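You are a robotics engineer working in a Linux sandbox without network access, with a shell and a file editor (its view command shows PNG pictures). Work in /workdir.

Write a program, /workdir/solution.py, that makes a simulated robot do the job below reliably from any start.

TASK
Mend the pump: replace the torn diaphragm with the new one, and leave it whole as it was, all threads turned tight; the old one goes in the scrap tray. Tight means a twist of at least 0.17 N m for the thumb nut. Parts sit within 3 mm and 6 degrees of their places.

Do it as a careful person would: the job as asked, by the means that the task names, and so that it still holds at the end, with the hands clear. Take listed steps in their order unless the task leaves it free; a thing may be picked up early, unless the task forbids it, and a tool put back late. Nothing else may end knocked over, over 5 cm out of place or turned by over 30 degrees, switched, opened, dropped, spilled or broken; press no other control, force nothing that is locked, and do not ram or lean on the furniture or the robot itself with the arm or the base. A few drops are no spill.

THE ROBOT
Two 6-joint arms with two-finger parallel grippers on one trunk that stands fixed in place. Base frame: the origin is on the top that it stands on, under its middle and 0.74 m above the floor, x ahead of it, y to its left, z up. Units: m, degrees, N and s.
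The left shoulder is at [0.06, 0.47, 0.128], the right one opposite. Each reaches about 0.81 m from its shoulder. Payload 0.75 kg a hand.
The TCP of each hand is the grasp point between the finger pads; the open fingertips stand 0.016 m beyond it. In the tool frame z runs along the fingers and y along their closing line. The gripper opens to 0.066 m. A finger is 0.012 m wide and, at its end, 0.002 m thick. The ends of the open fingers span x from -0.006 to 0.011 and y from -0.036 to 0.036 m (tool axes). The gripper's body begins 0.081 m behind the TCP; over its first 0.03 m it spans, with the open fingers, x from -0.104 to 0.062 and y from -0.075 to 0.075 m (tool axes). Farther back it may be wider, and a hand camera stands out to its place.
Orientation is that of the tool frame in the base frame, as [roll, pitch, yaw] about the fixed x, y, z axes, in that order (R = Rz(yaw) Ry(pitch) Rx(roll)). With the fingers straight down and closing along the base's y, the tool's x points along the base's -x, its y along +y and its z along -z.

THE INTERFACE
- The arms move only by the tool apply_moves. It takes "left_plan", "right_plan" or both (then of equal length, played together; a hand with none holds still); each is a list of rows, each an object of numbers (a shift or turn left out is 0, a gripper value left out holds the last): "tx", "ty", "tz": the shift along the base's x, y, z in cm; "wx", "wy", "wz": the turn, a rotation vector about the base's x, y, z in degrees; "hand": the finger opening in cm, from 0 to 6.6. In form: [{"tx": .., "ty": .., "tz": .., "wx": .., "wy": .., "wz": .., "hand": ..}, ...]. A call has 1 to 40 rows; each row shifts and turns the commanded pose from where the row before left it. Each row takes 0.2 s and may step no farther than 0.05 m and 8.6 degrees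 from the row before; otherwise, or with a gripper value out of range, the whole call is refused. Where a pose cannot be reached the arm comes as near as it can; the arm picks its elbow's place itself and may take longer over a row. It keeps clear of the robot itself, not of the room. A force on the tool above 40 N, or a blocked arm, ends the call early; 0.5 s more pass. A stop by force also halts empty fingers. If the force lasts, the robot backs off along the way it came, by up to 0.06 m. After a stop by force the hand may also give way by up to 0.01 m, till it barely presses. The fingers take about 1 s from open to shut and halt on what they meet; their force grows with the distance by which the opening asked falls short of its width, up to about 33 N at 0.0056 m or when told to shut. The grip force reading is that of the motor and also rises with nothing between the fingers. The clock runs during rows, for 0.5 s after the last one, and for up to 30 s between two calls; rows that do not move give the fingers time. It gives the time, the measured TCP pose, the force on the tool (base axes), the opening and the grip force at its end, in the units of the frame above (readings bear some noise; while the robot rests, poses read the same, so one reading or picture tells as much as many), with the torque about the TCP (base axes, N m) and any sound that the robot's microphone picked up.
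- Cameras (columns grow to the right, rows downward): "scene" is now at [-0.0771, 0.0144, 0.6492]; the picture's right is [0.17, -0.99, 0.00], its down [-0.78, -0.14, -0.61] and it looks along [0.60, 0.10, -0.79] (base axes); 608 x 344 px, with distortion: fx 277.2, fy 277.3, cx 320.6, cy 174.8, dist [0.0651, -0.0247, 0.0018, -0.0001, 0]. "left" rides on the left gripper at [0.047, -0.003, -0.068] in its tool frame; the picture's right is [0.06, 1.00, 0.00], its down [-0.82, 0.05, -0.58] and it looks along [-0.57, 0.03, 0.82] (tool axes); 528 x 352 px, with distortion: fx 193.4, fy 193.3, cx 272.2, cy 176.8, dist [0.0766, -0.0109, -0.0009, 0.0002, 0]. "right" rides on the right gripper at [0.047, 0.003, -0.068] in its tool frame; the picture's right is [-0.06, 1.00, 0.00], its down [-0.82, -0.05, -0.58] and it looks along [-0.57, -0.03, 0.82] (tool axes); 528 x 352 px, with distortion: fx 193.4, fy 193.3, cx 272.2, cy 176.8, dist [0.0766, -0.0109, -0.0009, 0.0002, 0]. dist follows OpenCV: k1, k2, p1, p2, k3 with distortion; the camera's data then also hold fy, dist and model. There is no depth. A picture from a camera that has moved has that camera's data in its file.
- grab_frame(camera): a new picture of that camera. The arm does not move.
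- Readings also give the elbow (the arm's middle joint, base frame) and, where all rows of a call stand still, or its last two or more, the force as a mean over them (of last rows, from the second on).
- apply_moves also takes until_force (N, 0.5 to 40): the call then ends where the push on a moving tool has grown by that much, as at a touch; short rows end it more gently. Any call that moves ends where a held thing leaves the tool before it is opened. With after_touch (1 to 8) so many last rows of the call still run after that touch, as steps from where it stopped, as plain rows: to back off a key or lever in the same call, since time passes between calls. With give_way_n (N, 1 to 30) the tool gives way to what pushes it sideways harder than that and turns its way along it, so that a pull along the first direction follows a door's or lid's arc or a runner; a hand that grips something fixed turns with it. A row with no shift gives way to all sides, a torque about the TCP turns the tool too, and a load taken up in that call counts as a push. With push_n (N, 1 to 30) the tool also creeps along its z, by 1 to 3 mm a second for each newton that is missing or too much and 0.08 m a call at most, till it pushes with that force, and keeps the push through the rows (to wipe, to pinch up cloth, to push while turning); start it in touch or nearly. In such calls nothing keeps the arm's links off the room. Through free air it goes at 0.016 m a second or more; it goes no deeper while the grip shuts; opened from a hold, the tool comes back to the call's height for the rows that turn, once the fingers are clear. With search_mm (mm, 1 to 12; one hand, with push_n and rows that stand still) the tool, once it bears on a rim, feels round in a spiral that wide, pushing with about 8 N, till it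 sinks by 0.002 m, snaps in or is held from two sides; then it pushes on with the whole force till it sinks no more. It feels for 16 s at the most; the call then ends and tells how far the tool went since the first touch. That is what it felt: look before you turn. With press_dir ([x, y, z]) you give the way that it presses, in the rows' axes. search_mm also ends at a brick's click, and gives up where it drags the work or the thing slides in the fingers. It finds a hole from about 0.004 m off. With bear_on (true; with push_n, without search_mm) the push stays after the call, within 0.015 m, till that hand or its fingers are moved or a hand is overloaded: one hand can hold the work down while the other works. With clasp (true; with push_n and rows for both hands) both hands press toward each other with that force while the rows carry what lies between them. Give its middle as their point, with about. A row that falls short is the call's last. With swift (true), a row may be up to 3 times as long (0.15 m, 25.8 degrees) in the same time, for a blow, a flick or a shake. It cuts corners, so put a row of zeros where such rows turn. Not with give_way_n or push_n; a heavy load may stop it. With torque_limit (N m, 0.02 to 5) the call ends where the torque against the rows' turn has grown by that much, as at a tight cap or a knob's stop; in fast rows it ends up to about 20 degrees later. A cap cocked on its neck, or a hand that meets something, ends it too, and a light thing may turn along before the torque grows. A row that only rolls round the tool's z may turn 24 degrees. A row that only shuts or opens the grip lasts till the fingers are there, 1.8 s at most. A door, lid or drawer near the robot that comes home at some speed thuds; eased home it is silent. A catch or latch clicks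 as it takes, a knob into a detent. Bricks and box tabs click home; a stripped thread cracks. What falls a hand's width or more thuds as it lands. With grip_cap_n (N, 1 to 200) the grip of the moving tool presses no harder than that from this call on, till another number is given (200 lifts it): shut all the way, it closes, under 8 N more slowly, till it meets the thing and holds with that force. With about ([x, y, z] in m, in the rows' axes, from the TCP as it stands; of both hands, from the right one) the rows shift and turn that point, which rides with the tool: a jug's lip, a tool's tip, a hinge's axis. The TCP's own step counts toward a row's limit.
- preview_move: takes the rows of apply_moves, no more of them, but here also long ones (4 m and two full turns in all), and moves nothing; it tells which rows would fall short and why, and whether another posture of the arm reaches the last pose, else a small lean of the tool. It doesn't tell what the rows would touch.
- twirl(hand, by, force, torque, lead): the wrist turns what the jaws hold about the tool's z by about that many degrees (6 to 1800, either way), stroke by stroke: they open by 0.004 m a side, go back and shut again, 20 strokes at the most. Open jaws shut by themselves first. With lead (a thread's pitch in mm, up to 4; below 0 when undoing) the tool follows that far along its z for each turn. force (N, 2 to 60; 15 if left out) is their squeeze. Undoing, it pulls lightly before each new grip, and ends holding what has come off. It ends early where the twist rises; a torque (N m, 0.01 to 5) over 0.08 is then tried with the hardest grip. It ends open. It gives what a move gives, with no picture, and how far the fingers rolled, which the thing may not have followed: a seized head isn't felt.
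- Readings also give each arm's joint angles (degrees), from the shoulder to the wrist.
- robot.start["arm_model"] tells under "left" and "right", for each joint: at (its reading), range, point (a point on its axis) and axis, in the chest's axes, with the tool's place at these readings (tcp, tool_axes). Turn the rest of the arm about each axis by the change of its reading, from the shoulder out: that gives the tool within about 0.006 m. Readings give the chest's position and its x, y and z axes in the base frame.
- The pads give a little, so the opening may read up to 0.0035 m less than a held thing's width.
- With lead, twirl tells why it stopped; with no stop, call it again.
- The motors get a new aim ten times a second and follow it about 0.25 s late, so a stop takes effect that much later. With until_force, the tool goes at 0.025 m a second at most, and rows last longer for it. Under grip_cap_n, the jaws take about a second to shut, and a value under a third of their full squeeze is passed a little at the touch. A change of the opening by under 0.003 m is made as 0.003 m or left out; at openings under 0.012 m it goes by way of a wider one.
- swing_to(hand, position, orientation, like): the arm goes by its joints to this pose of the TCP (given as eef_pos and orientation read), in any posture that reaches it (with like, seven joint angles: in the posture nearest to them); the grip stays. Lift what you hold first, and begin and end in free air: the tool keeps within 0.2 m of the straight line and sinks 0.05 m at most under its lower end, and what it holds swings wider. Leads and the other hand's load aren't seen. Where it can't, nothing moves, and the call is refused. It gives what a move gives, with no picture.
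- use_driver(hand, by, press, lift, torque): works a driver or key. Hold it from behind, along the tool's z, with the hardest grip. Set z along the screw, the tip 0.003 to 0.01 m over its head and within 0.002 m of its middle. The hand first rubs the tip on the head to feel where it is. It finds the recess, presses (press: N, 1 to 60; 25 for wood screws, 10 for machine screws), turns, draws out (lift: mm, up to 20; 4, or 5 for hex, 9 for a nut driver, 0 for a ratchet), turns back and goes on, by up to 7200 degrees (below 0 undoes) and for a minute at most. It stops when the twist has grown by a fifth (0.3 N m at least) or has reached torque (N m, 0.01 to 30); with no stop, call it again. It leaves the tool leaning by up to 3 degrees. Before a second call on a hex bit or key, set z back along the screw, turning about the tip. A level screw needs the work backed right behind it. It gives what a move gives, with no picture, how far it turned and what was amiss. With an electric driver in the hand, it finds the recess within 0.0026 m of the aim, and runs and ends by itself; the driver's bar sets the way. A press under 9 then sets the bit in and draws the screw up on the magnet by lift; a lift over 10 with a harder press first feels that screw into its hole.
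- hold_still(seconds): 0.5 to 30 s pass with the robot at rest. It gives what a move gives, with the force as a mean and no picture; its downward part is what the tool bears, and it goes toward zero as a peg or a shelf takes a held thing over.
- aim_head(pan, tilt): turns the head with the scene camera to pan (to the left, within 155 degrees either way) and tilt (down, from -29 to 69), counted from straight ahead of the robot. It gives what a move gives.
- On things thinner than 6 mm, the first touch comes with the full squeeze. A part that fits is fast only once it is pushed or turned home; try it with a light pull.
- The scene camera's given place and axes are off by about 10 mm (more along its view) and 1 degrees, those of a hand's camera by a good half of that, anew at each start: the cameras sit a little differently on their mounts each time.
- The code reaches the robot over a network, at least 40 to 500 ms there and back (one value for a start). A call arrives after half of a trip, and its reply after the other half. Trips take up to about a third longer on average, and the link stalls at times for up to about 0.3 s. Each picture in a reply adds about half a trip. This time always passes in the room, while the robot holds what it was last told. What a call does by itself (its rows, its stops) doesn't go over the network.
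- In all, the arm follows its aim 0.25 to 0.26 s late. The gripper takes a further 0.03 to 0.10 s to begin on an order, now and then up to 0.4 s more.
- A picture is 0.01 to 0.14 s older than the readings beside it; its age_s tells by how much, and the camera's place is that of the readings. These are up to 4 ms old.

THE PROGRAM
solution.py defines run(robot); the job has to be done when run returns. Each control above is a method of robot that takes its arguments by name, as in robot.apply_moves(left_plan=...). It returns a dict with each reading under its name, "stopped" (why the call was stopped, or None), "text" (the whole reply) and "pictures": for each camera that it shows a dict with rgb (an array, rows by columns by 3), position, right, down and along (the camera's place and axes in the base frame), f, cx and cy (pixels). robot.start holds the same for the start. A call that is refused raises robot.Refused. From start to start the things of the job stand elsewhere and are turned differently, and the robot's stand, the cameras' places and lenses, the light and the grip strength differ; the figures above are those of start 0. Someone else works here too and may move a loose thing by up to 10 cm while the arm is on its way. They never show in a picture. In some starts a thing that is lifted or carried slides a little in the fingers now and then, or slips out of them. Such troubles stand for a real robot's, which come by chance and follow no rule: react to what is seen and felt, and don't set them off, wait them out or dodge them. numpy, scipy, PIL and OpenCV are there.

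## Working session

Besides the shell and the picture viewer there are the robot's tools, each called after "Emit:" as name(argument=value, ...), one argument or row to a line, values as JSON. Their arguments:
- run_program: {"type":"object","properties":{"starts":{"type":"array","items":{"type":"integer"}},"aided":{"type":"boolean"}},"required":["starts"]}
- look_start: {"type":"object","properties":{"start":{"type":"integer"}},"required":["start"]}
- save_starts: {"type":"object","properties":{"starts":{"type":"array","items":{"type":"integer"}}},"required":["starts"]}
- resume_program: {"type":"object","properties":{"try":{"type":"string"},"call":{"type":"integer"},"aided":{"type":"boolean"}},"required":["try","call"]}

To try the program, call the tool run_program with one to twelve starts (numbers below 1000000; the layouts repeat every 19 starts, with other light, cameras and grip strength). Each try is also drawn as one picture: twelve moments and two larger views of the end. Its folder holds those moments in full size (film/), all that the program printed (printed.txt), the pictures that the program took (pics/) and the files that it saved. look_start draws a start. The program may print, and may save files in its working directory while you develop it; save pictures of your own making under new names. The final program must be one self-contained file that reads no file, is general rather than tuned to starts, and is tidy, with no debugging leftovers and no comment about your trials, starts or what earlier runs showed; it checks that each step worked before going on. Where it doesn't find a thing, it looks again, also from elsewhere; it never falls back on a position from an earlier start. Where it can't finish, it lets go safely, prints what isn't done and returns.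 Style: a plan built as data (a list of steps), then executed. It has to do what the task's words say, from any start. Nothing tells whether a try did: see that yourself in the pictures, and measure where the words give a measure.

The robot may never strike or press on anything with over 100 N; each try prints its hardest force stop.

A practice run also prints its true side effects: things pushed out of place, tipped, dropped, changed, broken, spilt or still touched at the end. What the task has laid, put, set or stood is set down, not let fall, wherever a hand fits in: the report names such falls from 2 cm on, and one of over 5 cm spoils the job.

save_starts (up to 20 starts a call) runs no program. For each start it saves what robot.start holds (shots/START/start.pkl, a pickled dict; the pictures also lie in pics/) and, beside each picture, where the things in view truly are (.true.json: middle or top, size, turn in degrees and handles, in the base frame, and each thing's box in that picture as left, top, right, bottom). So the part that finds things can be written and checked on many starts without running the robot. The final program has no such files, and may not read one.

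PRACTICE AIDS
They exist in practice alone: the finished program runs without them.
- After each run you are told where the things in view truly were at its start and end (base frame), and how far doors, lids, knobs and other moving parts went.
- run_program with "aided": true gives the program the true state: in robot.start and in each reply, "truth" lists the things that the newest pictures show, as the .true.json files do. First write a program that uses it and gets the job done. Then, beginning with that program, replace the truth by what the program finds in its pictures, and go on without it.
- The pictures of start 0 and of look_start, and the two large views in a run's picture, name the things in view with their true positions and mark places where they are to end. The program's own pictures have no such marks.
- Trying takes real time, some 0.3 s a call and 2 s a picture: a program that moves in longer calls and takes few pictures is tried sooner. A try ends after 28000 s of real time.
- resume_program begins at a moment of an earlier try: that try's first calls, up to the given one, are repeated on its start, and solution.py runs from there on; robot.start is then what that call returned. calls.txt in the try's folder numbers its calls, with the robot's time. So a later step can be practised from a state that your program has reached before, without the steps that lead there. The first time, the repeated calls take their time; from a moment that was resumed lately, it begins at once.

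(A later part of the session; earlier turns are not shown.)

```bash
cd /workdir && sed -n 1,340p src/g_job.py
```

```text
# ---------------------------------------------------------------- the bench: getting about and finding things

class Bench:
    """What is known of the bench, and the means to get about on it and to learn more."""

    def __init__(self, robot):
        self.robot = robot
        self.arms = [Arm(robot, side) for side in ("left", "right")]
        self.nuts = [Thing(f"{which} nut", NUT, seat) for which, seat in zip(("first", "second"), NUT_SEATS)]
        self.head = Thing("head", HEAD, HEAD_SEAT)
        self.torn = Thing("torn diaphragm", DIAPHRAGM, DIAPHRAGM_SEAT)
        self.new = Thing("new diaphragm", DIAPHRAGM, DIAPHRAGM_SEAT)
        self.new.place(laid=True, astray=True)
        self.things = [*self.nuts, self.head, self.torn, self.new]
        self.fitter = self.pump = self.tray = self.leaflet = self.free = None
        self.resting = set()

    def other(self, arm):
        return self.arms[arm is self.arms[0]]

    def holder(self, thing):
        return next((arm for arm in self.arms if arm.load is thing), None)

    def loose(self, but=None):
        return [thing for thing in self.things if thing.pose is not None and not thing.astray and thing is not but]

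    def assembly(self):
        return Shape((STAND, np.zeros(3)), *((t.kind.shape, t.seat) for t in self.things if t.seat is not None))

    def blocks(self, but=None, pump=True):
        placed = [(t.kind.shape, t.pose) for t in self.loose(but)] + [(TRAY, self.tray)]
        placed += [(self.assembly(), self.pump)] * pump
        blocks = [Block(pose, *solid) for shape, pose in placed if pose is not None for solid in shape.solids()]
        return blocks + POLE + ([] if self.leaflet is None else leaflet_blocks(self.leaflet))

    def travel(self, arm, pose):
        """Take one arm to a pose while the other rests."""
        self.rest(self.other(arm))
        self.resting.discard(arm)
        self.journey(arm, pose)

    def journey(self, arm, pose):
        goal = arm.posture(pose)
        route = None if goal is None else best_route(arm, goal, self.blocks())
        if route is None:
            raise Setback(f"the {arm.side} arm has no clear way")
        for joints in route:
            arm.sweep(joints)
            if np.linalg.norm(apart(arm.calibration.tool(joints), arm.pose)[:3]) > 0.02:
                arm.command = None
                raise Setback(f"the {arm.side} arm fell short")

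    def rest(self, arm):
        if arm not in self.resting:
            self.journey(arm, fingers_down(arm.chain.shoulder * (1, 1, 0) + (0.24, 0, 0.335), 0))
            self.resting.add(arm)

    def rest_both(self):
        for arm in self.arms:
            self.rest(arm)

    # ---- looking from the head

    def scan(self, pans, tilt=62):
        views = []
        for pan in pans:
            self.robot.aim_head(pan=pan, tilt=tilt)
            views.append(View(self.robot.grab_frame(camera="scene")["pictures"]["scene"]))
        return views

    def find_leaflet(self):
        views = [View(self.robot.start["pictures"]["scene"])] + self.scan((-130, -65, 0, 65, 130))
        score, pose = search(views, leaflet_cues(), (0.1, 0), 0.75, 0.01, range(0, 360, 4), count=1)[0]
        self.leaflet = pose if score > 0.48 else None

    def spot(self, cues, step, yaws, least, views=()):
        """Yields (pose, view) of likely finds, best first, from more and more turns of the head."""
        for pans, tilt in ((None, 0), ((0,), 62), ((45, -45), 55), ((90, -90), 66)):
            if pans:
                self.rest_both()
                views = self.scan(pans, tilt)
            hits = [(*hit, view) for view in views for hit in search([view], cues, (0.2, 0), 0.62, step, yaws)]
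            yield from (hit[1:] for hit in sorted(hits, key=lambda hit: -hit[0]) if hit[0] > least)

    def find_tray(self, views=()):
        pose, _ = next(self.spot(TRAY_CUES, 0.005, range(0, 180, 6), 0.4, views), (None, None))
        if pose is None:
            raise Setback("the scrap tray is not to be seen")
        self.tray = pose

    def survey(self):
        """Find the pump and the tray, and note for each place how far the bare bench reaches round it."""
        self.rest_both()
        views = self.scan((50, -50, 0))
        self.pump, _ = next(self.spot(PUMP_CUES, 0.003, range(0, 360, 10), 0.62, views), (None, None))
        if self.pump is None:
            raise Setback("the pump is not to be seen")
        self.find_tray(views)
        grid = level_grid((0.2, 0), 60, 0.01, 0.0)
        green = sum(top_view([view], "green", grid)[0] for view in views) > 0.5
        green = cv2.morphologyEx(green.astype(np.uint8), cv2.MORPH_CLOSE, np.ones((2, 2), np.uint8))
        self.free = np.c_[grid[..., :2].reshape(-1, 2), cv2.distanceTransform(green, cv2.DIST_L2, 5).ravel() * 0.01]
        self.fitter = min(self.arms, key=lambda arm: arm.reach_to(self.pump))

    # ---- looking at the pump from the hand

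    def round_the_pump(self):
        """Yields the fitting hand's pictures of the pump from one side after another."""
        arm = self.fitter
        bearing = arm.chain.bearing(self.pump[:3, 3])
        for turned, back, height in ((0, 0.03, 0.25), (70, 0.03, 0.22), (140, 0.02, 0.2), (-60, 0.04, 0.2),
                                     (-130, 0.02, 0.2), (0, 0.05, 0.195), (35, 0.06, 0.23), (-30, 0.0, 0.22)):
            pose = fingers_down((*self.pump[:2, 3], height), bearing + turned) @ frame((back, 0, 0))
            if room(arm, [pose], self.blocks()) > 0.012:
                self.travel(arm, pose)
                yield arm.look()

    def measure_pump(self):
        """Look at the pump from several sides, which calibrates the fitting arm for the work on it."""
        good = 0
        for view in self.round_the_pump():
            good += bool(self.see_pump(view, 0.65) if good else self.first_sight(view))
            if good == 6:
                break
        if good < 3:
            raise Setback("the pump could not be measured")

    def first_sight(self, view):
        """Find the pump in a hand's picture, and which way its arrow points."""
        arm, options = self.fitter, dict(pinned=at(0.15, circle(0.02, 2)), tries=40)
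        score, pose = search([view], PUMP_CUES, self.pump[:2, 3], 0.07, 0.002, range(0, 360, 6), count=1)[0]
        arm.calibration.expect("pump", pose, 0.002, 0.004)
        fit = measure(view, self.assembly(), *arm.calibration.predict("pump", arm.joints), **options)
        if score < 0.4 or fit.quality < 0.65:
            return None
        arm.calibration.expect("pump", pose @ facing(HEAD, view, fit.pose @ frame(HEAD_SEAT)), 0.002, 0.004)
        return self.see_pump(view, 0.65, **options)

    def see_pump(self, view, least=0.6, **options):
        fit = self.fitter.observe(view, "pump", self.assembly(), least, **options)
        self.pump = self.fitter.calibration.place("pump")
        return fit

    def see_seated(self, thing, view):
        """Whether a part shows at its home on the pump. If so it is noted there, a nut at the height seen."""
        self.see_pump(view)
        kind, play = thing.kind, THREAD_LENGTH / 2 * (thing.kind is NUT)
        seated = inv(view.place) @ self.pump @ frame(thing.home + UP * play)
        errors = [0.0007, 0.0007, 0.001 + play, 0.02, 0.02, 0.02]
        fit = measure(view, kind.shape, seated, np.diag(np.square(errors)))
        miss = untwist(inv(seated) @ fit.pose)
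        if fit.quality < 0.52 or np.hypot(*miss[:2]) > 0.0025 or abs(miss[2]) > 0.003 + play:
            return False
        thing.place(seat=thing.home + UP * (play + np.clip(miss[2], -play, play)))
        return True

    def check_seat(self, thing):
        if not self.see_seated(thing, self.fitter.look()):
            thing.place(self.pump @ frame(thing.seat), astray=True)
            raise Setback(f"the {thing.name} does not show on its seat")

    # ---- looking for loose things

    def may_be(self, thing, pose, view):
        """False for a find that is another thing, floats in the air, or lies behind the pump or the leaflet."""
        pump, eye, top = self.assembly(), view.place[:3, 3], pose[None, :3, 3] + UP * 0.015
        screens = [(pump, self.pump)] + ([] if self.leaflet is None else [(SHEET, self.leaflet @ BOARD)])
        if any(shape.hides(carry(inv(place), eye), carry(inv(place), top))[0] for shape, place in screens):
            return False
        spot = (inv(self.pump) @ pose)[:2, 3]
        floors = [centre[2] + half[2] for centre, half in pump.boxes if np.all(np.abs(spot) < half[:2])] or [0]
        rests = thing.kind is not NUT or np.abs(np.array(floors) - pose[2, 3]).min() < 0.003
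        return rests and all(span(pose, t.pose) > 0.4 * (thing.kind.width + t.kind.width) for t in self.loose(thing))

    def see_loose(self, arm, thing, view, place):
        """Search a picture for a loose thing round a place, and measure it. True if it is there."""
        kind = thing.kind
        hits = search([view], kind.cues, place[:2, 3], 0.14, 0.0015, kind.yaws)
        for centre, half in self.assembly().boxes if kind is NUT and not thing.laid else ():
            hits += search([view], kind.cues, self.pump[:2, 3], 0.09, 0.0015, kind.yaws, centre[2] + half[2])
        for score, pose in sorted(hits, key=lambda hit: span(hit[1], place) - hit[0]):
            if score > 0.45 and self.may_be(thing, pose, view):
                if kind is NUT and not thing.laid:
                    thing.views = thing.views[-3:] if span(pose, thing.pose) < 0.02 else []
                    pose = likeliest_lie(thing.views + [view], pose[:3, 3])
                arm.calibration.expect("loose", pose, *((0.002, 0.007) if thing.laid else (0.005, 0.08)))
                if self.track(arm, thing, view, pinned=at(kind.middle, circle(0.015, 2))):
                    return True
        return False

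    def track(self, arm, thing, view, **options):
        """Measure a loose thing where the arm expects it, and which way round it lies."""
        fit = arm.observe(view, "loose", thing.kind.shape, **options)
        if fit:
            thing.pose, thing.astray = arm.calibration.place("loose") @ facing(thing.kind, view, fit.pose), False
            thing.views.append(view)
        return fit

    def see_again(self, arm, thing):
        """Look once more at a thing that this arm has just seen. True if it lies where and as it did."""
        before, view = thing.pose, arm.look()
        seen = thing.laid and self.track(arm, thing, view) or self.see_loose(arm, thing, view, before)
        return seen and span(thing.pose, before) < 0.012 and thing.pose[:3, 2] @ before[:3, 2] > 0.87

    def viewpoints(self, arm, place):
        """Yields clear tool poses, best first, from which the hand's camera sees a place."""
        options, blocks, pump = [], self.blocks(), self.assembly()
        patch = carry(inv(self.pump), at(0.015, circle(0.025, 6, place[:2, 3])))
        for yaw, (back, height) in product(range(0, 360, 30), ((0.055, 0.11), (0.01, 0.11), (0.09, 0.17),
                                                               (0.02, 0.17), (0.03, 0.22), (0.14, 0.22))):
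            pose = fingers_down((*place[:2, 3], height), yaw) @ frame((back, 0, 0))
            if (posture := arm.posture(pose)) is not None:
                hidden = pump.hides((inv(self.pump) @ pose @ arm.calibration.mount())[:3, 3], patch, 0.003).mean()
                options.append((height + abs(back - height / 2) + 0.02 * abs(posture[5]) + 0.4 * hidden, pose))
        return (pose for _, pose in sorted(options, key=lambda o: o[0]) if room(arm, [pose], blocks) > 0.02)

    def sight(self, arm, thing, place, sides=2):
        """Go and look round a place for a loose thing, from other sides if the first shows nothing."""
        tried = []
        for pose in self.viewpoints(arm, place):
            if all(pose[2, 3] > 0.15 and abs(wrap(yaw_of(pose) - yaw)) > 80 for yaw in tried):
                tried.append(yaw_of(pose))
                self.travel(arm, pose)
                if self.see_loose(arm, thing, arm.look(), place):
                    return True
                if len(tried) == sides:
                    break
        return False

    def guesses(self, thing):
        """Yields places to look at, each with a number of sides: the last one, the head's finds, and all round."""
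        kind, tried = thing.kind, []
        if thing.pose is not None:
            yield thing.pose, 3
        for pose, view in self.spot(kind.cues, 0.0025, kind.yaws, 0.7):
            if len(tried) < 5 and self.may_be(thing, pose, view) and all(span(pose, t) > 0.05 for t in tried):
                tried.append(pose)
                yield pose, 2
        centre = (self.pump if thing.pose is None else thing.pose)[:2, 3]
        for place in at(0, circle(0.17, 6, centre), circle(0.34, 10, centre)):
            yield frame(place), 1

    def find(self, thing):
        """Look for a thing that is astray: on the pump if it was lost over that, and then on the bench."""
        if not thing.astray:
            return
        if thing.pose is not None and span(thing.pose, self.pump) < 0.07 and thing.pose[2, 3] > 0.09:
            for view in islice(self.round_the_pump(), 3):
                if self.see_seated(thing, view) or self.see_loose(self.fitter, thing, view, thing.pose):
                    return
        for place, sides in self.guesses(thing):
            if self.sight(min(self.arms, key=lambda arm: arm.reach_to(place)), thing, place, sides):
                return
        raise Setback(f"the {thing.name} is not to be seen")


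# ---------------------------------------------------------------- the job: taking, laying down and fitting

CARRY_FORCE, SPIN_FORCE, FULL_FORCE = 16, 10, 200
PITCHES, MOST_LEAN = (0, -22, 22, -32, 32, -40, 40), 41
PROBES = [(0, 0), (0, 0), *circle(0.0016, 6), *circle(0.003, 6)]
NUT_GRASP_HEIGHT, NUT_CLEARED = 0.160, 0.034
TIGHT, AIMED_TWIST = 0.2, 0.25


def grasp(kind, pose, yaw, pitch=0.0):
    """The tool's pose on a thing that lies at a pose, with the fingertips off the ground."""
    middle = pose @ frame(UP * kind.middle) @ pitched(-tilt_of(kind, pose))
    tool = middle @ upright(UP * 0, yaw) @ pitched(pitch) @ fingers_down((PAD_MIDDLE, 0, kind.depth), 0)
    tips = np.vstack([finger_corners(kind.opening, side)[:2] for side in (-1, 1)])
    return shifted(tool, UP * max(heights(kind, pose).min() + 0.003 - carry(tool, tips)[:, 2].min(), 0))


def covered(view, colour, place, cells):
    """The share of the ground round a place that shows in a picture and is not of a colour."""
    layer, shown = top_view([view], colour, level_grid(place[:2, 3], cells, 0.004, 0.003))
    return np.mean((layer < 0.2) & (shown > 0))


class Job(Bench):
    """The actions that the plan is made of. Each goes on from wherever things are, so it can be tried again."""

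    def descend(self, arm, pose, top):
        """Bring the open fingers down round something whose top is at this height."""
        arm.move(above := shifted(pose, UP * max(top + 0.022 - pose[2, 3], 0)))
        arm.settle(above, 0.0008, 0.002)
        short = arm.lower(pose)
        if short > 0.007:
            raise Setback("the fingers met something on the way down")
        arm.settle(shifted(pose, UP * short * (short > 0.002)), 0.0007)

    def shut_on(self, arm, thing, pose, force=CARRY_FORCE):
        arm.fingers(0, force)
        if abs(arm.gap - thing.kind.width) > 0.004:
            arm.fingers(thing.kind.opening)
            thing.place(pose, astray=True)
            raise Setback(f"the fingers missed the {thing.name}")

    def let_go(self, arm, rise):
        thing, arm.load = arm.load, None
        arm.fingers(thing.kind.opening)
        arm.move(shifted(arm.pose, UP * rise))

    def seating(self, thing, grip):
        """The pose on the pump, if any, to which the fitting arm can bring a thing that it holds so."""
        places = [upright(thing.home, yaw) for yaw in thing.kind.same]
        return choose(self.fitter, [(self.pump @ place @ inv(grip), 0, place) for place in places],
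                      self.blocks(but=thing, pump=False), thing.kind.opening)

    def grasps(self, arm, thing, pose):
        """Options for taking a thing: best with the fingers down or, if it is tipped, half way to its axis."""
        kind, options = thing.kind, []
        for yaw in kind.grasps:
            unfit = arm is self.fitter and kind is not NUT and self.seating(
                thing, inv(grasp(kind, np.eye(4), yaw))) is None
            for pitch in PITCHES:
                tool = grasp(kind, pose, yaw, pitch)
                lean = max(abs(pitch), lean_of(inv(pose) @ tool @ DOWNWARD))
                if abs(tool[:3, 1] @ pose[:3, 2]) < 0.1:
                    options.append((tool, 0.001 * lean + 0.05 * unfit, tool))
        return options

    def take_up(self, thing, first):
        """Pick a loose thing up, with the first arm if it can."""
        kind, seen = thing.kind, False
        reach = {arm: arm.reach_to(thing.pose) for arm in self.arms}
        for arm in sorted(self.arms, key=lambda arm: 0 if arm is first and reach[arm] < 0.58 else reach[arm]):
            if reach[arm] < 0.68 and self.sight(arm, thing, thing.pose):
                seen = True
                tool = choose(arm, self.grasps(arm, thing, thing.pose), self.blocks(but=thing), kind.opening, 0.002)
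                if tool is not None:
                    break
        else:
            thing.place(thing.pose, astray=not seen)
            raise Setback(f"no hand can get at the {thing.name}" if seen else f"the {thing.name} is not where it was")
        self.travel(arm, shifted(tool, UP * 0.045))
        arm.fingers(kind.opening)
        if not self.see_again(arm, thing):
            raise Setback(f"the {thing.name} does not lie as it did")
        tool = min((tool for tool, _, _ in self.grasps(arm, thing, thing.pose)),
```

```bash
cd /workdir && sed -n 341,700p src/g_job.py; cat src/h_plan.py
```

```text
                   key=lambda tool: np.linalg.norm(apart(tool, arm.pose)[3:]))
        self.descend(arm, tool, heights(kind, thing.pose).max())
        if not self.see_again(arm, thing):
            thing.laid = False
            raise Setback(f"the {thing.name} does not lie between the fingers")
        self.shut_on(arm, thing, thing.pose)
        arm.hold(thing, thing.pose)
        arm.move(shifted(arm.pose, UP * 0.04))
        arm.see_grip(arm.look())

    def take_off(self, thing):
        """Draw the head or the diaphragm up off the studs."""
        arm, kind = self.fitter, thing.kind
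        holds = [grasp(kind, frame(thing.seat), yaw) for yaw in kind.grasps]
        hold = choose(arm, [(self.pump @ hold, 0, hold) for hold in holds], self.blocks(pump=False))
        if hold is None:
            raise Setback(f"there is no room to take the {thing.name}")
        self.travel(arm, shifted(self.pump @ hold, UP * (STUD_TIP + 0.04 - hold[2, 3])))
        arm.fingers(kind.opening)
        self.see_pump(arm.look())
        self.descend(arm, self.pump @ hold, STUD_TIP)
        self.see_pump(arm.look())
        self.shut_on(arm, thing, self.pump @ frame(thing.seat))
        arm.hold(thing, self.pump @ frame(thing.seat))
        self.draw_off(arm)

    def draw_off(self, arm):
        arm.move(shifted(arm.pose, UP * (STUD_TIP + 0.018 - (arm.pose @ arm.grip)[2, 3])), 0.004, free=False)
        arm.see_grip(arm.look())

    def take(self, thing, first):
        """Get a thing into a hand from wherever it is. Returns that arm."""
        self.find(thing)
        if thing.seat is not None:
            (self.undo if thing.kind is NUT else self.take_off)(thing)
        elif not self.holder(thing):
            self.take_up(thing, first)
        return self.holder(thing)

    def fetch(self, thing, arm):
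        """Get a thing squarely into this arm's fingers, by way of the bench if it needs both arms or righting."""
        for _ in range(6):
            if self.take(thing, arm) is arm and arm.holds_square:
                return
            self.lay_down(self.holder(thing), arm)
        raise Setback(f"the {thing.name} could not be brought into the {arm.side} hand")

    def clear_places(self, arm, taker):
        """Places on the bare bench that both arms reach, the handiest first."""
        places, bare = self.free[:, :2], self.free[:, 2]
        for other in (self.tray, self.pump, *(thing.pose for thing in self.loose())):
            bare = np.minimum(bare, np.linalg.norm(places - other[:2, 3], axis=1) - 0.045)
        reach = {a: np.linalg.norm(places - a.chain.shoulder[:2], axis=1) for a in self.arms}
        farther = np.maximum(reach[arm], reach[taker])
        cost = np.linalg.norm(places - arm.pose[:2, 3], axis=1) * 0.5 + 4 * np.maximum(0.09 - bare, 0)
        cost += 3 * np.maximum(farther - 0.47, 0) + np.maximum(0.1 - places[:, 0], 0)
        cost += 0.15 * ramp(reach[self.other(arm)], 0.66, 0.56) * (taker is arm)
        usable = np.flatnonzero((bare > 0.045) & (farther < 0.575) & (reach[arm] > 0.24))
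        return at(0, places[usable[cost[usable].argsort()]])

    def parking(self, arm, taker):
        """A pose for the load on the bench, as near to upright as the hand can bring it, that suits the taker too."""
        thing, kind, blocks = arm.load, arm.load.kind, self.blocks()
        tilts = [tilt + more for tilt in kind.tilts for more in (0, 6, 12, 18)]
        tilt = next((t for t in tilts if lean_of(pitched(t) @ inv(arm.grip) @ DOWNWARD) < MOST_LEAN), 0)
        for place in self.clear_places(arm, taker)[:400:3]:
            options = [(lying(kind, place, yaw, tilt) @ inv(arm.grip), 0, yaw) for yaw in range(0, 360, 30)]
            while (yaw := choose(arm, options, blocks, least=0.012)) is not None:
                grasps = self.grasps(taker, thing, lying(kind, place, yaw, tilt_of(kind, pitched(tilt))))
                ideal = min(handicap for _, handicap, _ in grasps)
                if choose(taker, [g for g in grasps if g[1] < ideal + 0.009], blocks, least=0.012) is not None:
                    return lying(kind, place, yaw, tilt)
                options = [option for option in options if option[2] != yaw]
        raise Setback(f"there is no clear place for the {thing.name}")

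    def set_down(self, arm, pose):
        """Lower the load from just above a pose till it bears, let go, and see how it lies."""
        thing = arm.load
        arm.move(shifted(pose, UP * 0.012) @ inv(arm.grip))
        depth = 0.012 - arm.lower(shifted(pose, UP * -0.012) @ inv(arm.grip))
        if abs(depth) > (0.009 if arm.grip_seen else 0.02):
            raise Setback(f"the {thing.name} did not come to rest as expected")
        thing.place(frame((*(arm.pose @ arm.grip)[:2, 3], pose[2, 3]), pose[:3, :3]), laid=lean_of(pose) < 1,
                    astray=True)
        self.let_go(arm, 0.05)
        arm.calibration.expect("loose", thing.pose, 0.002, 0.005)
        self.see_again(arm, thing)
        thing.laid = not thing.astray and lean_of(thing.pose) < 10
        if thing.astray:
            raise Setback(f"the {thing.name} does not show where it was laid")

    def lay_down(self, arm, taker):
        """Lay an arm's load at a clear place on the bench."""
        pose = self.parking(arm, taker)
        self.travel(arm, shifted(pose, UP * 0.045) @ inv(arm.grip))
        if covered(arm.look_past_load(), "green", pose, 8) > 0.08:
            self.free[:, 2] = np.minimum(self.free[:, 2], np.linalg.norm(self.free[:, :2] - pose[:2, 3], axis=1) - 0.03)
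            raise Setback("something lies at the chosen place")
        if lean_of(pose @ inv(arm.grip) @ DOWNWARD) > MOST_LEAN + 4:
            raise Setback(f"the {arm.load.name} has swung in the fingers")
        self.set_down(arm, pose)

    def lay_aside(self, thing):
        """Take a part off the pump and lay it upright on the bench."""
        for _ in range(6):
            self.lay_down(self.take(thing, self.fitter), self.fitter)
            if thing.laid:
                return
        raise Setback(f"the {thing.name} could not be laid upright")

    def see_tray(self, arm):
        """Look at the tray from one side, where the load does not hide it."""
        stands = [fingers_down((*self.tray[:2, 3], 0.2), yaw) @ frame((-0.01, side, 0))
                  for yaw, side in product(range(0, 360, 30), (-0.16, 0.16))]
        stand = choose(arm, [(pose, 0.1 * span(pose, arm.pose), pose) for pose in stands], self.blocks())
        if stand is None:
            raise Setback("the tray is out of reach")
        self.travel(arm, stand)
        score, seen = search([arm.look_past_load()], TRAY_CUES, self.tray[:2, 3], 0.13, 0.002, range(0, 180, 3))[0]
        if score < 0.55:
            self.find_tray()
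            raise Setback("the tray is not where it was")
        moved, self.tray = span(seen, self.tray), seen
        if moved > 0.04:
            raise Setback("the tray has been moved")

    def scrap(self, thing):
        """Lay a thing in the middle of the tray."""
        nearest = min(self.arms, key=lambda arm: arm.reach_to(self.tray))
        arm = self.fitter if self.fitter.reach_to(self.tray) < 0.54 else nearest
        self.fetch(thing, arm)
        self.see_tray(arm)
        places = [self.tray @ upright((x, 0, TRAY_FLOOR), yaw) for x in (0, -0.015, 0.015) for yaw in (0, 90, 180, 270)]
        pose = choose(arm, [(p @ inv(arm.grip), span(p, self.tray) * 0.5, p) for p in places], self.blocks())
        if pose is None:
            raise Setback("the tray is out of reach")
        self.travel(arm, shifted(pose, UP * 0.05) @ inv(arm.grip))
        if covered(arm.look_past_load(), "red", pose, 11) > 0.05:
            raise Setback("the tray is not under the hand")
        self.set_down(arm, pose)
        view = thing.views[-1]
        view.hide(thing.kind.shape, inv(view.place) @ thing.pose)
        if not thing.laid or covered(view, "red", thing.pose, 10) > 0.1:
            raise Setback(f"the {thing.name} does not lie in the tray")

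    def fit(self, thing):
        """Put a part over the studs and carry it down to its seat, a nut to the start of its thread."""
        self.find(thing)
        if thing.seat is not None:
            return
        arm, seat = self.fitter, thing.home + UP * THREAD_LENGTH * (thing.kind is NUT)
        self.fetch(thing, arm)
        if (place := self.seating(thing, arm.grip)) is None:
            self.lay_down(arm, arm)
            raise Setback(f"there is no room to fit the {thing.name} as it is held")

        def tool(height, aside=(0, 0)):
            return self.pump @ shifted(place, (*aside, height - place[2, 3])) @ inv(arm.grip)

        self.travel(arm, tool(STUD_TIP + 0.02))
        for aside in PROBES:
            self.line_up(lambda: tool(STUD_TIP + 0.004, aside))
            if arm.lower(tool(STUD_TIP - 0.006, aside)) < 0.0035:
                break
            arm.move(tool(STUD_TIP + 0.004, aside), 0.004, free=False)
        else:
            raise Setback(f"the {thing.name} does not go over the studs")
        arm.lower(tool(seat[2] - 0.004, aside))
        arm.see_grip(arm.look())
        if (inv(self.pump) @ arm.pose @ arm.grip)[2, 3] > seat[2] + 0.003:
            raise Setback(f"the {thing.name} does not go down to its seat")
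        thing.place(seat=seat)
        self.let_go(arm, STUD_TIP + 0.04 - arm.pose[2, 3])
        self.check_seat(thing)

    def line_up(self, aim):
        """Bring the load over the studs, by pictures that show both."""
        arm = self.fitter
        for _ in range(3):
            view = arm.look()
            slid = arm.see_grip(view)
            if not arm.holds_square:
                raise Setback(f"the {arm.load.name} does not sit well in the fingers")
            self.see_pump(view, 0.7)
            near = np.linalg.norm(apart(aim(), arm.pose)[:3]) < 0.003
            if not near:
                arm.move(aim(), 0.005)
            arm.settle(aim())
            if near and slid < 0.0008:
                return

    # ---- the nuts

    def on_nut(self, nut, roll, offset=0.0):
        """The tool's pose round a nut at a roll of the wrist, with the nut this far along the pads."""
        place = carry(self.pump, np.r_[nut.home[:2], NUT_GRASP_HEIGHT])
        yaw = self.fitter.chain.bearing(place) + roll - yaw_of(self.pump)
        return frame(place, self.pump[:3, :3]) @ fingers_down((0, 0, 0), yaw) @ frame((-offset, 0, 0))

    def stroke_ends(self, nut):
        """The widest range of rolls over which the hand on a nut keeps clear."""
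        blocks = self.blocks(pump=False)
        runs = groupby(range(-140, 141, 10), lambda r: room(self.fitter, [self.on_nut(nut, r)], blocks, 0.035) > 0.004)
        widest = max((list(rolls) for clear, rolls in runs if clear), key=len, default=[])
        if len(widest) < 8:
            raise Setback(f"there is no room to turn the {nut.name}")
        return widest[0], widest[-1]

    def reach_nut(self, nut, roll, offset=0.0):
        """Bring the open fingers round a nut on its stud, at a roll of the wrist."""
        arm = self.fitter
        if span(arm.pose, self.on_nut(nut, roll)) > 0.008 or arm.pose[2, 3] > NUT_GRASP_HEIGHT + 0.01:
            self.travel(arm, shifted(self.on_nut(nut, roll, offset), UP * 0.03))
            arm.fingers(NUT.opening)
            self.see_pump(arm.look())
            self.descend(arm, self.on_nut(nut, roll, offset), nut.seat[2] + NUT_TOP)
        else:
            arm.roll(roll - arm.rolled)
            arm.settle(self.on_nut(nut, arm.rolled, offset), 0.0006, 0.0018)

    def grip_nut(self, nut, force):
        self.shut_on(self.fitter, nut, self.pump @ frame(nut.seat), force)

    def stroke(self, nut, start, end, force, push=0.0, **options):
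        """Turn a nut from one roll of the wrist to another. False if a torque limit ended it."""
        arm = self.fitter
        self.reach_nut(nut, start)
        self.grip_nut(nut, force)
        if push:
            arm.move(shifted(arm.pose, UP * -push), free=False)
        return arm.roll(end - start, **options)

    def undo(self, nut):
        """Break a nut loose, spin it up the stud and lift it off."""
        arm = self.fitter
        low, high = self.stroke_ends(nut)
        self.reach_nut(nut, (low + high) / 2 - 20, PAD_MIDDLE)
        self.grip_nut(nut, FULL_FORCE)
        for _ in range(4):
            arm.roll(10)
        if abs(arm.twist()) > 0.13:
            raise Setback(f"the {nut.name} does not come loose")
        turns, risen = (high - low) / 360, (nut.seat[2] - nut.home[2]) / THREAD_LENGTH * THREAD_TURNS
        for _ in range(int(2 * THREAD_TURNS / turns)):
            arm.fingers(NUT_CLEARED)
            self.stroke(nut, low, high, CARRY_FORCE)
            risen += turns
            nut.seat = nut.home + UP * THREAD_LENGTH * min(risen / THREAD_TURNS, 1)
            if risen > THREAD_TURNS + 0.6 and self.comes_off(nut):
                return
        raise Setback(f"the {nut.name} does not come off")

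    def comes_off(self, nut):
        """Try a light pull on a nut, and go on lifting if it follows."""
        arm, start = self.fitter, self.fitter.pose
        arm.move(shifted(start, UP * 0.005), 0.002, free=False)
        risen = arm.pose[2, 3] - start[2, 3]
        if risen > 0.0025:
            arm.hold(nut, self.pump @ frame(nut.seat + UP * risen))
            self.draw_off(arm)
        return risen > 0.0025

    def run_down(self, nut):
        """Spin a nut down, with a light push, till it bears on the head; where it binds sooner, back it off."""
        self.fit(nut)
        arm = self.fitter
        low, high = self.stroke_ends(nut)
        for left in reversed(range(int((THREAD_TURNS + 4) * 360 / (high - low)))):
            free = self.stroke(nut, high, low, SPIN_FORCE, push=0.0015, torque_limit=0.07)
            arm.fingers(NUT_CLEARED)
            if not (free and left):
                self.check_seat(nut)
                if nut.seat[2] < nut.home[2] + THREAD_LENGTH / 2:
                    arm.move(shifted(arm.pose, UP * 0.035))
                    return
            if not free:
                self.stroke(nut, (low + high) / 2, high, CARRY_FORCE)
                arm.fingers(NUT_CLEARED)
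        raise Setback(f"the {nut.name} does not run down")

    def tighten(self, nut):
        """Turn a nut in small steps till the twist, less the wrist's own friction, is well past tight."""
        if nut.seat is None:
            self.run_down(nut)
        arm, best = self.fitter, 0
        low, high = self.stroke_ends(nut)
        self.reach_nut(nut, (low + high) / 2 + 30, PAD_MIDDLE)
        arm.roll(-8)
        friction = max(arm.twist(), 0.02)
        self.grip_nut(nut, FULL_FORCE)
        for _ in range(24):
            arm.roll(-np.clip((AIMED_TWIST - best) * 10, 0.8, 2.5))
            best = max(best, arm.twist() - friction)
            if best > AIMED_TWIST:
                break
        arm.fingers(NUT.opening)
        if best < TIGHT:
            self.run_down(nut)
            raise Setback(f"the {nut.name} is not tight yet")
        arm.move(shifted(arm.pose, UP * 0.035))
        self.check_seat(nut)

    # ---- when something goes wrong

    def recover(self):
        """Take the hands straight up out of contact, opening those that hold nothing."""
        for arm in self.arms:
            if arm not in self.resting and self.pump is not None:
                if not arm.load:
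                    arm.fingers(DIAPHRAGM.opening if arm.gap > 0.045 else NUT.opening)
                on_pump = span(arm.pose, self.pump) < 0.05 and arm.pose[2, 3] > 0.1
                rise = (STUD_TIP + 0.05 if on_pump else 0.065) - arm.pose[2, 3]
                if rise > 0:
                    arm.move(shifted(arm.pose, UP * rise), 0.004, free=False)

    def empty_hands(self):
        for arm in self.arms:
            if arm.load:
                self.lay_down(arm, arm)


# ---------------------------------------------------------------- the plan

Step = namedtuple("Step", "words action arguments", defaults=[()])
ATTEMPTS = 9


def make_plan(job):
    first, second = job.nuts
    return [
        Step("find the leaflet, to keep clear of it", job.find_leaflet),
        Step("find the pump and the tray", job.survey),
        Step("measure the pump", job.measure_pump),
        Step("find the new diaphragm", job.find, [job.new]),
        Step("take the first nut off", job.lay_aside, [first]),
        Step("take the second nut off", job.lay_aside, [second]),
        Step("take the head off", job.lay_aside, [job.head]),
        Step("put the torn diaphragm in the scrap tray", job.scrap, [job.torn]),
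        Step("fit the new diaphragm", job.fit, [job.new]),
        Step("put the head back", job.fit, [job.head]),
        Step("put the first nut on and run it down", job.run_down, [first]),
        Step("put the second nut on and run it down", job.run_down, [second]),
        Step("tighten the first nut", job.tighten, [first]),
        Step("tighten the second nut", job.tighten, [second]),
        Step("take the hands clear", job.rest_both),
    ]


def carry_out(job, step, troubled=False):
    """Do a step, going at it again after each setback. True if it worked."""
    for _ in range(ATTEMPTS):
        try:
            if troubled:
                job.recover()
            step.action(*step.arguments)
            return True
        except (Setback, job.robot.Refused, np.linalg.LinAlgError) as trouble:
            print(f"{step.words}: {trouble}")
            troubled = True
    return False


def run(robot):
    job = Job(robot)
    plan = make_plan(job)
    for index, step in enumerate(plan):
        if not carry_out(job, step):
            for last in (Step("set down what is held", job.empty_hands), plan[-1]):
                carry_out(job, last, troubled=True)
            print("Not done:", "; ".join(left.words for left in plan[index:]))
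            return
    print("The pump is mended.")
```

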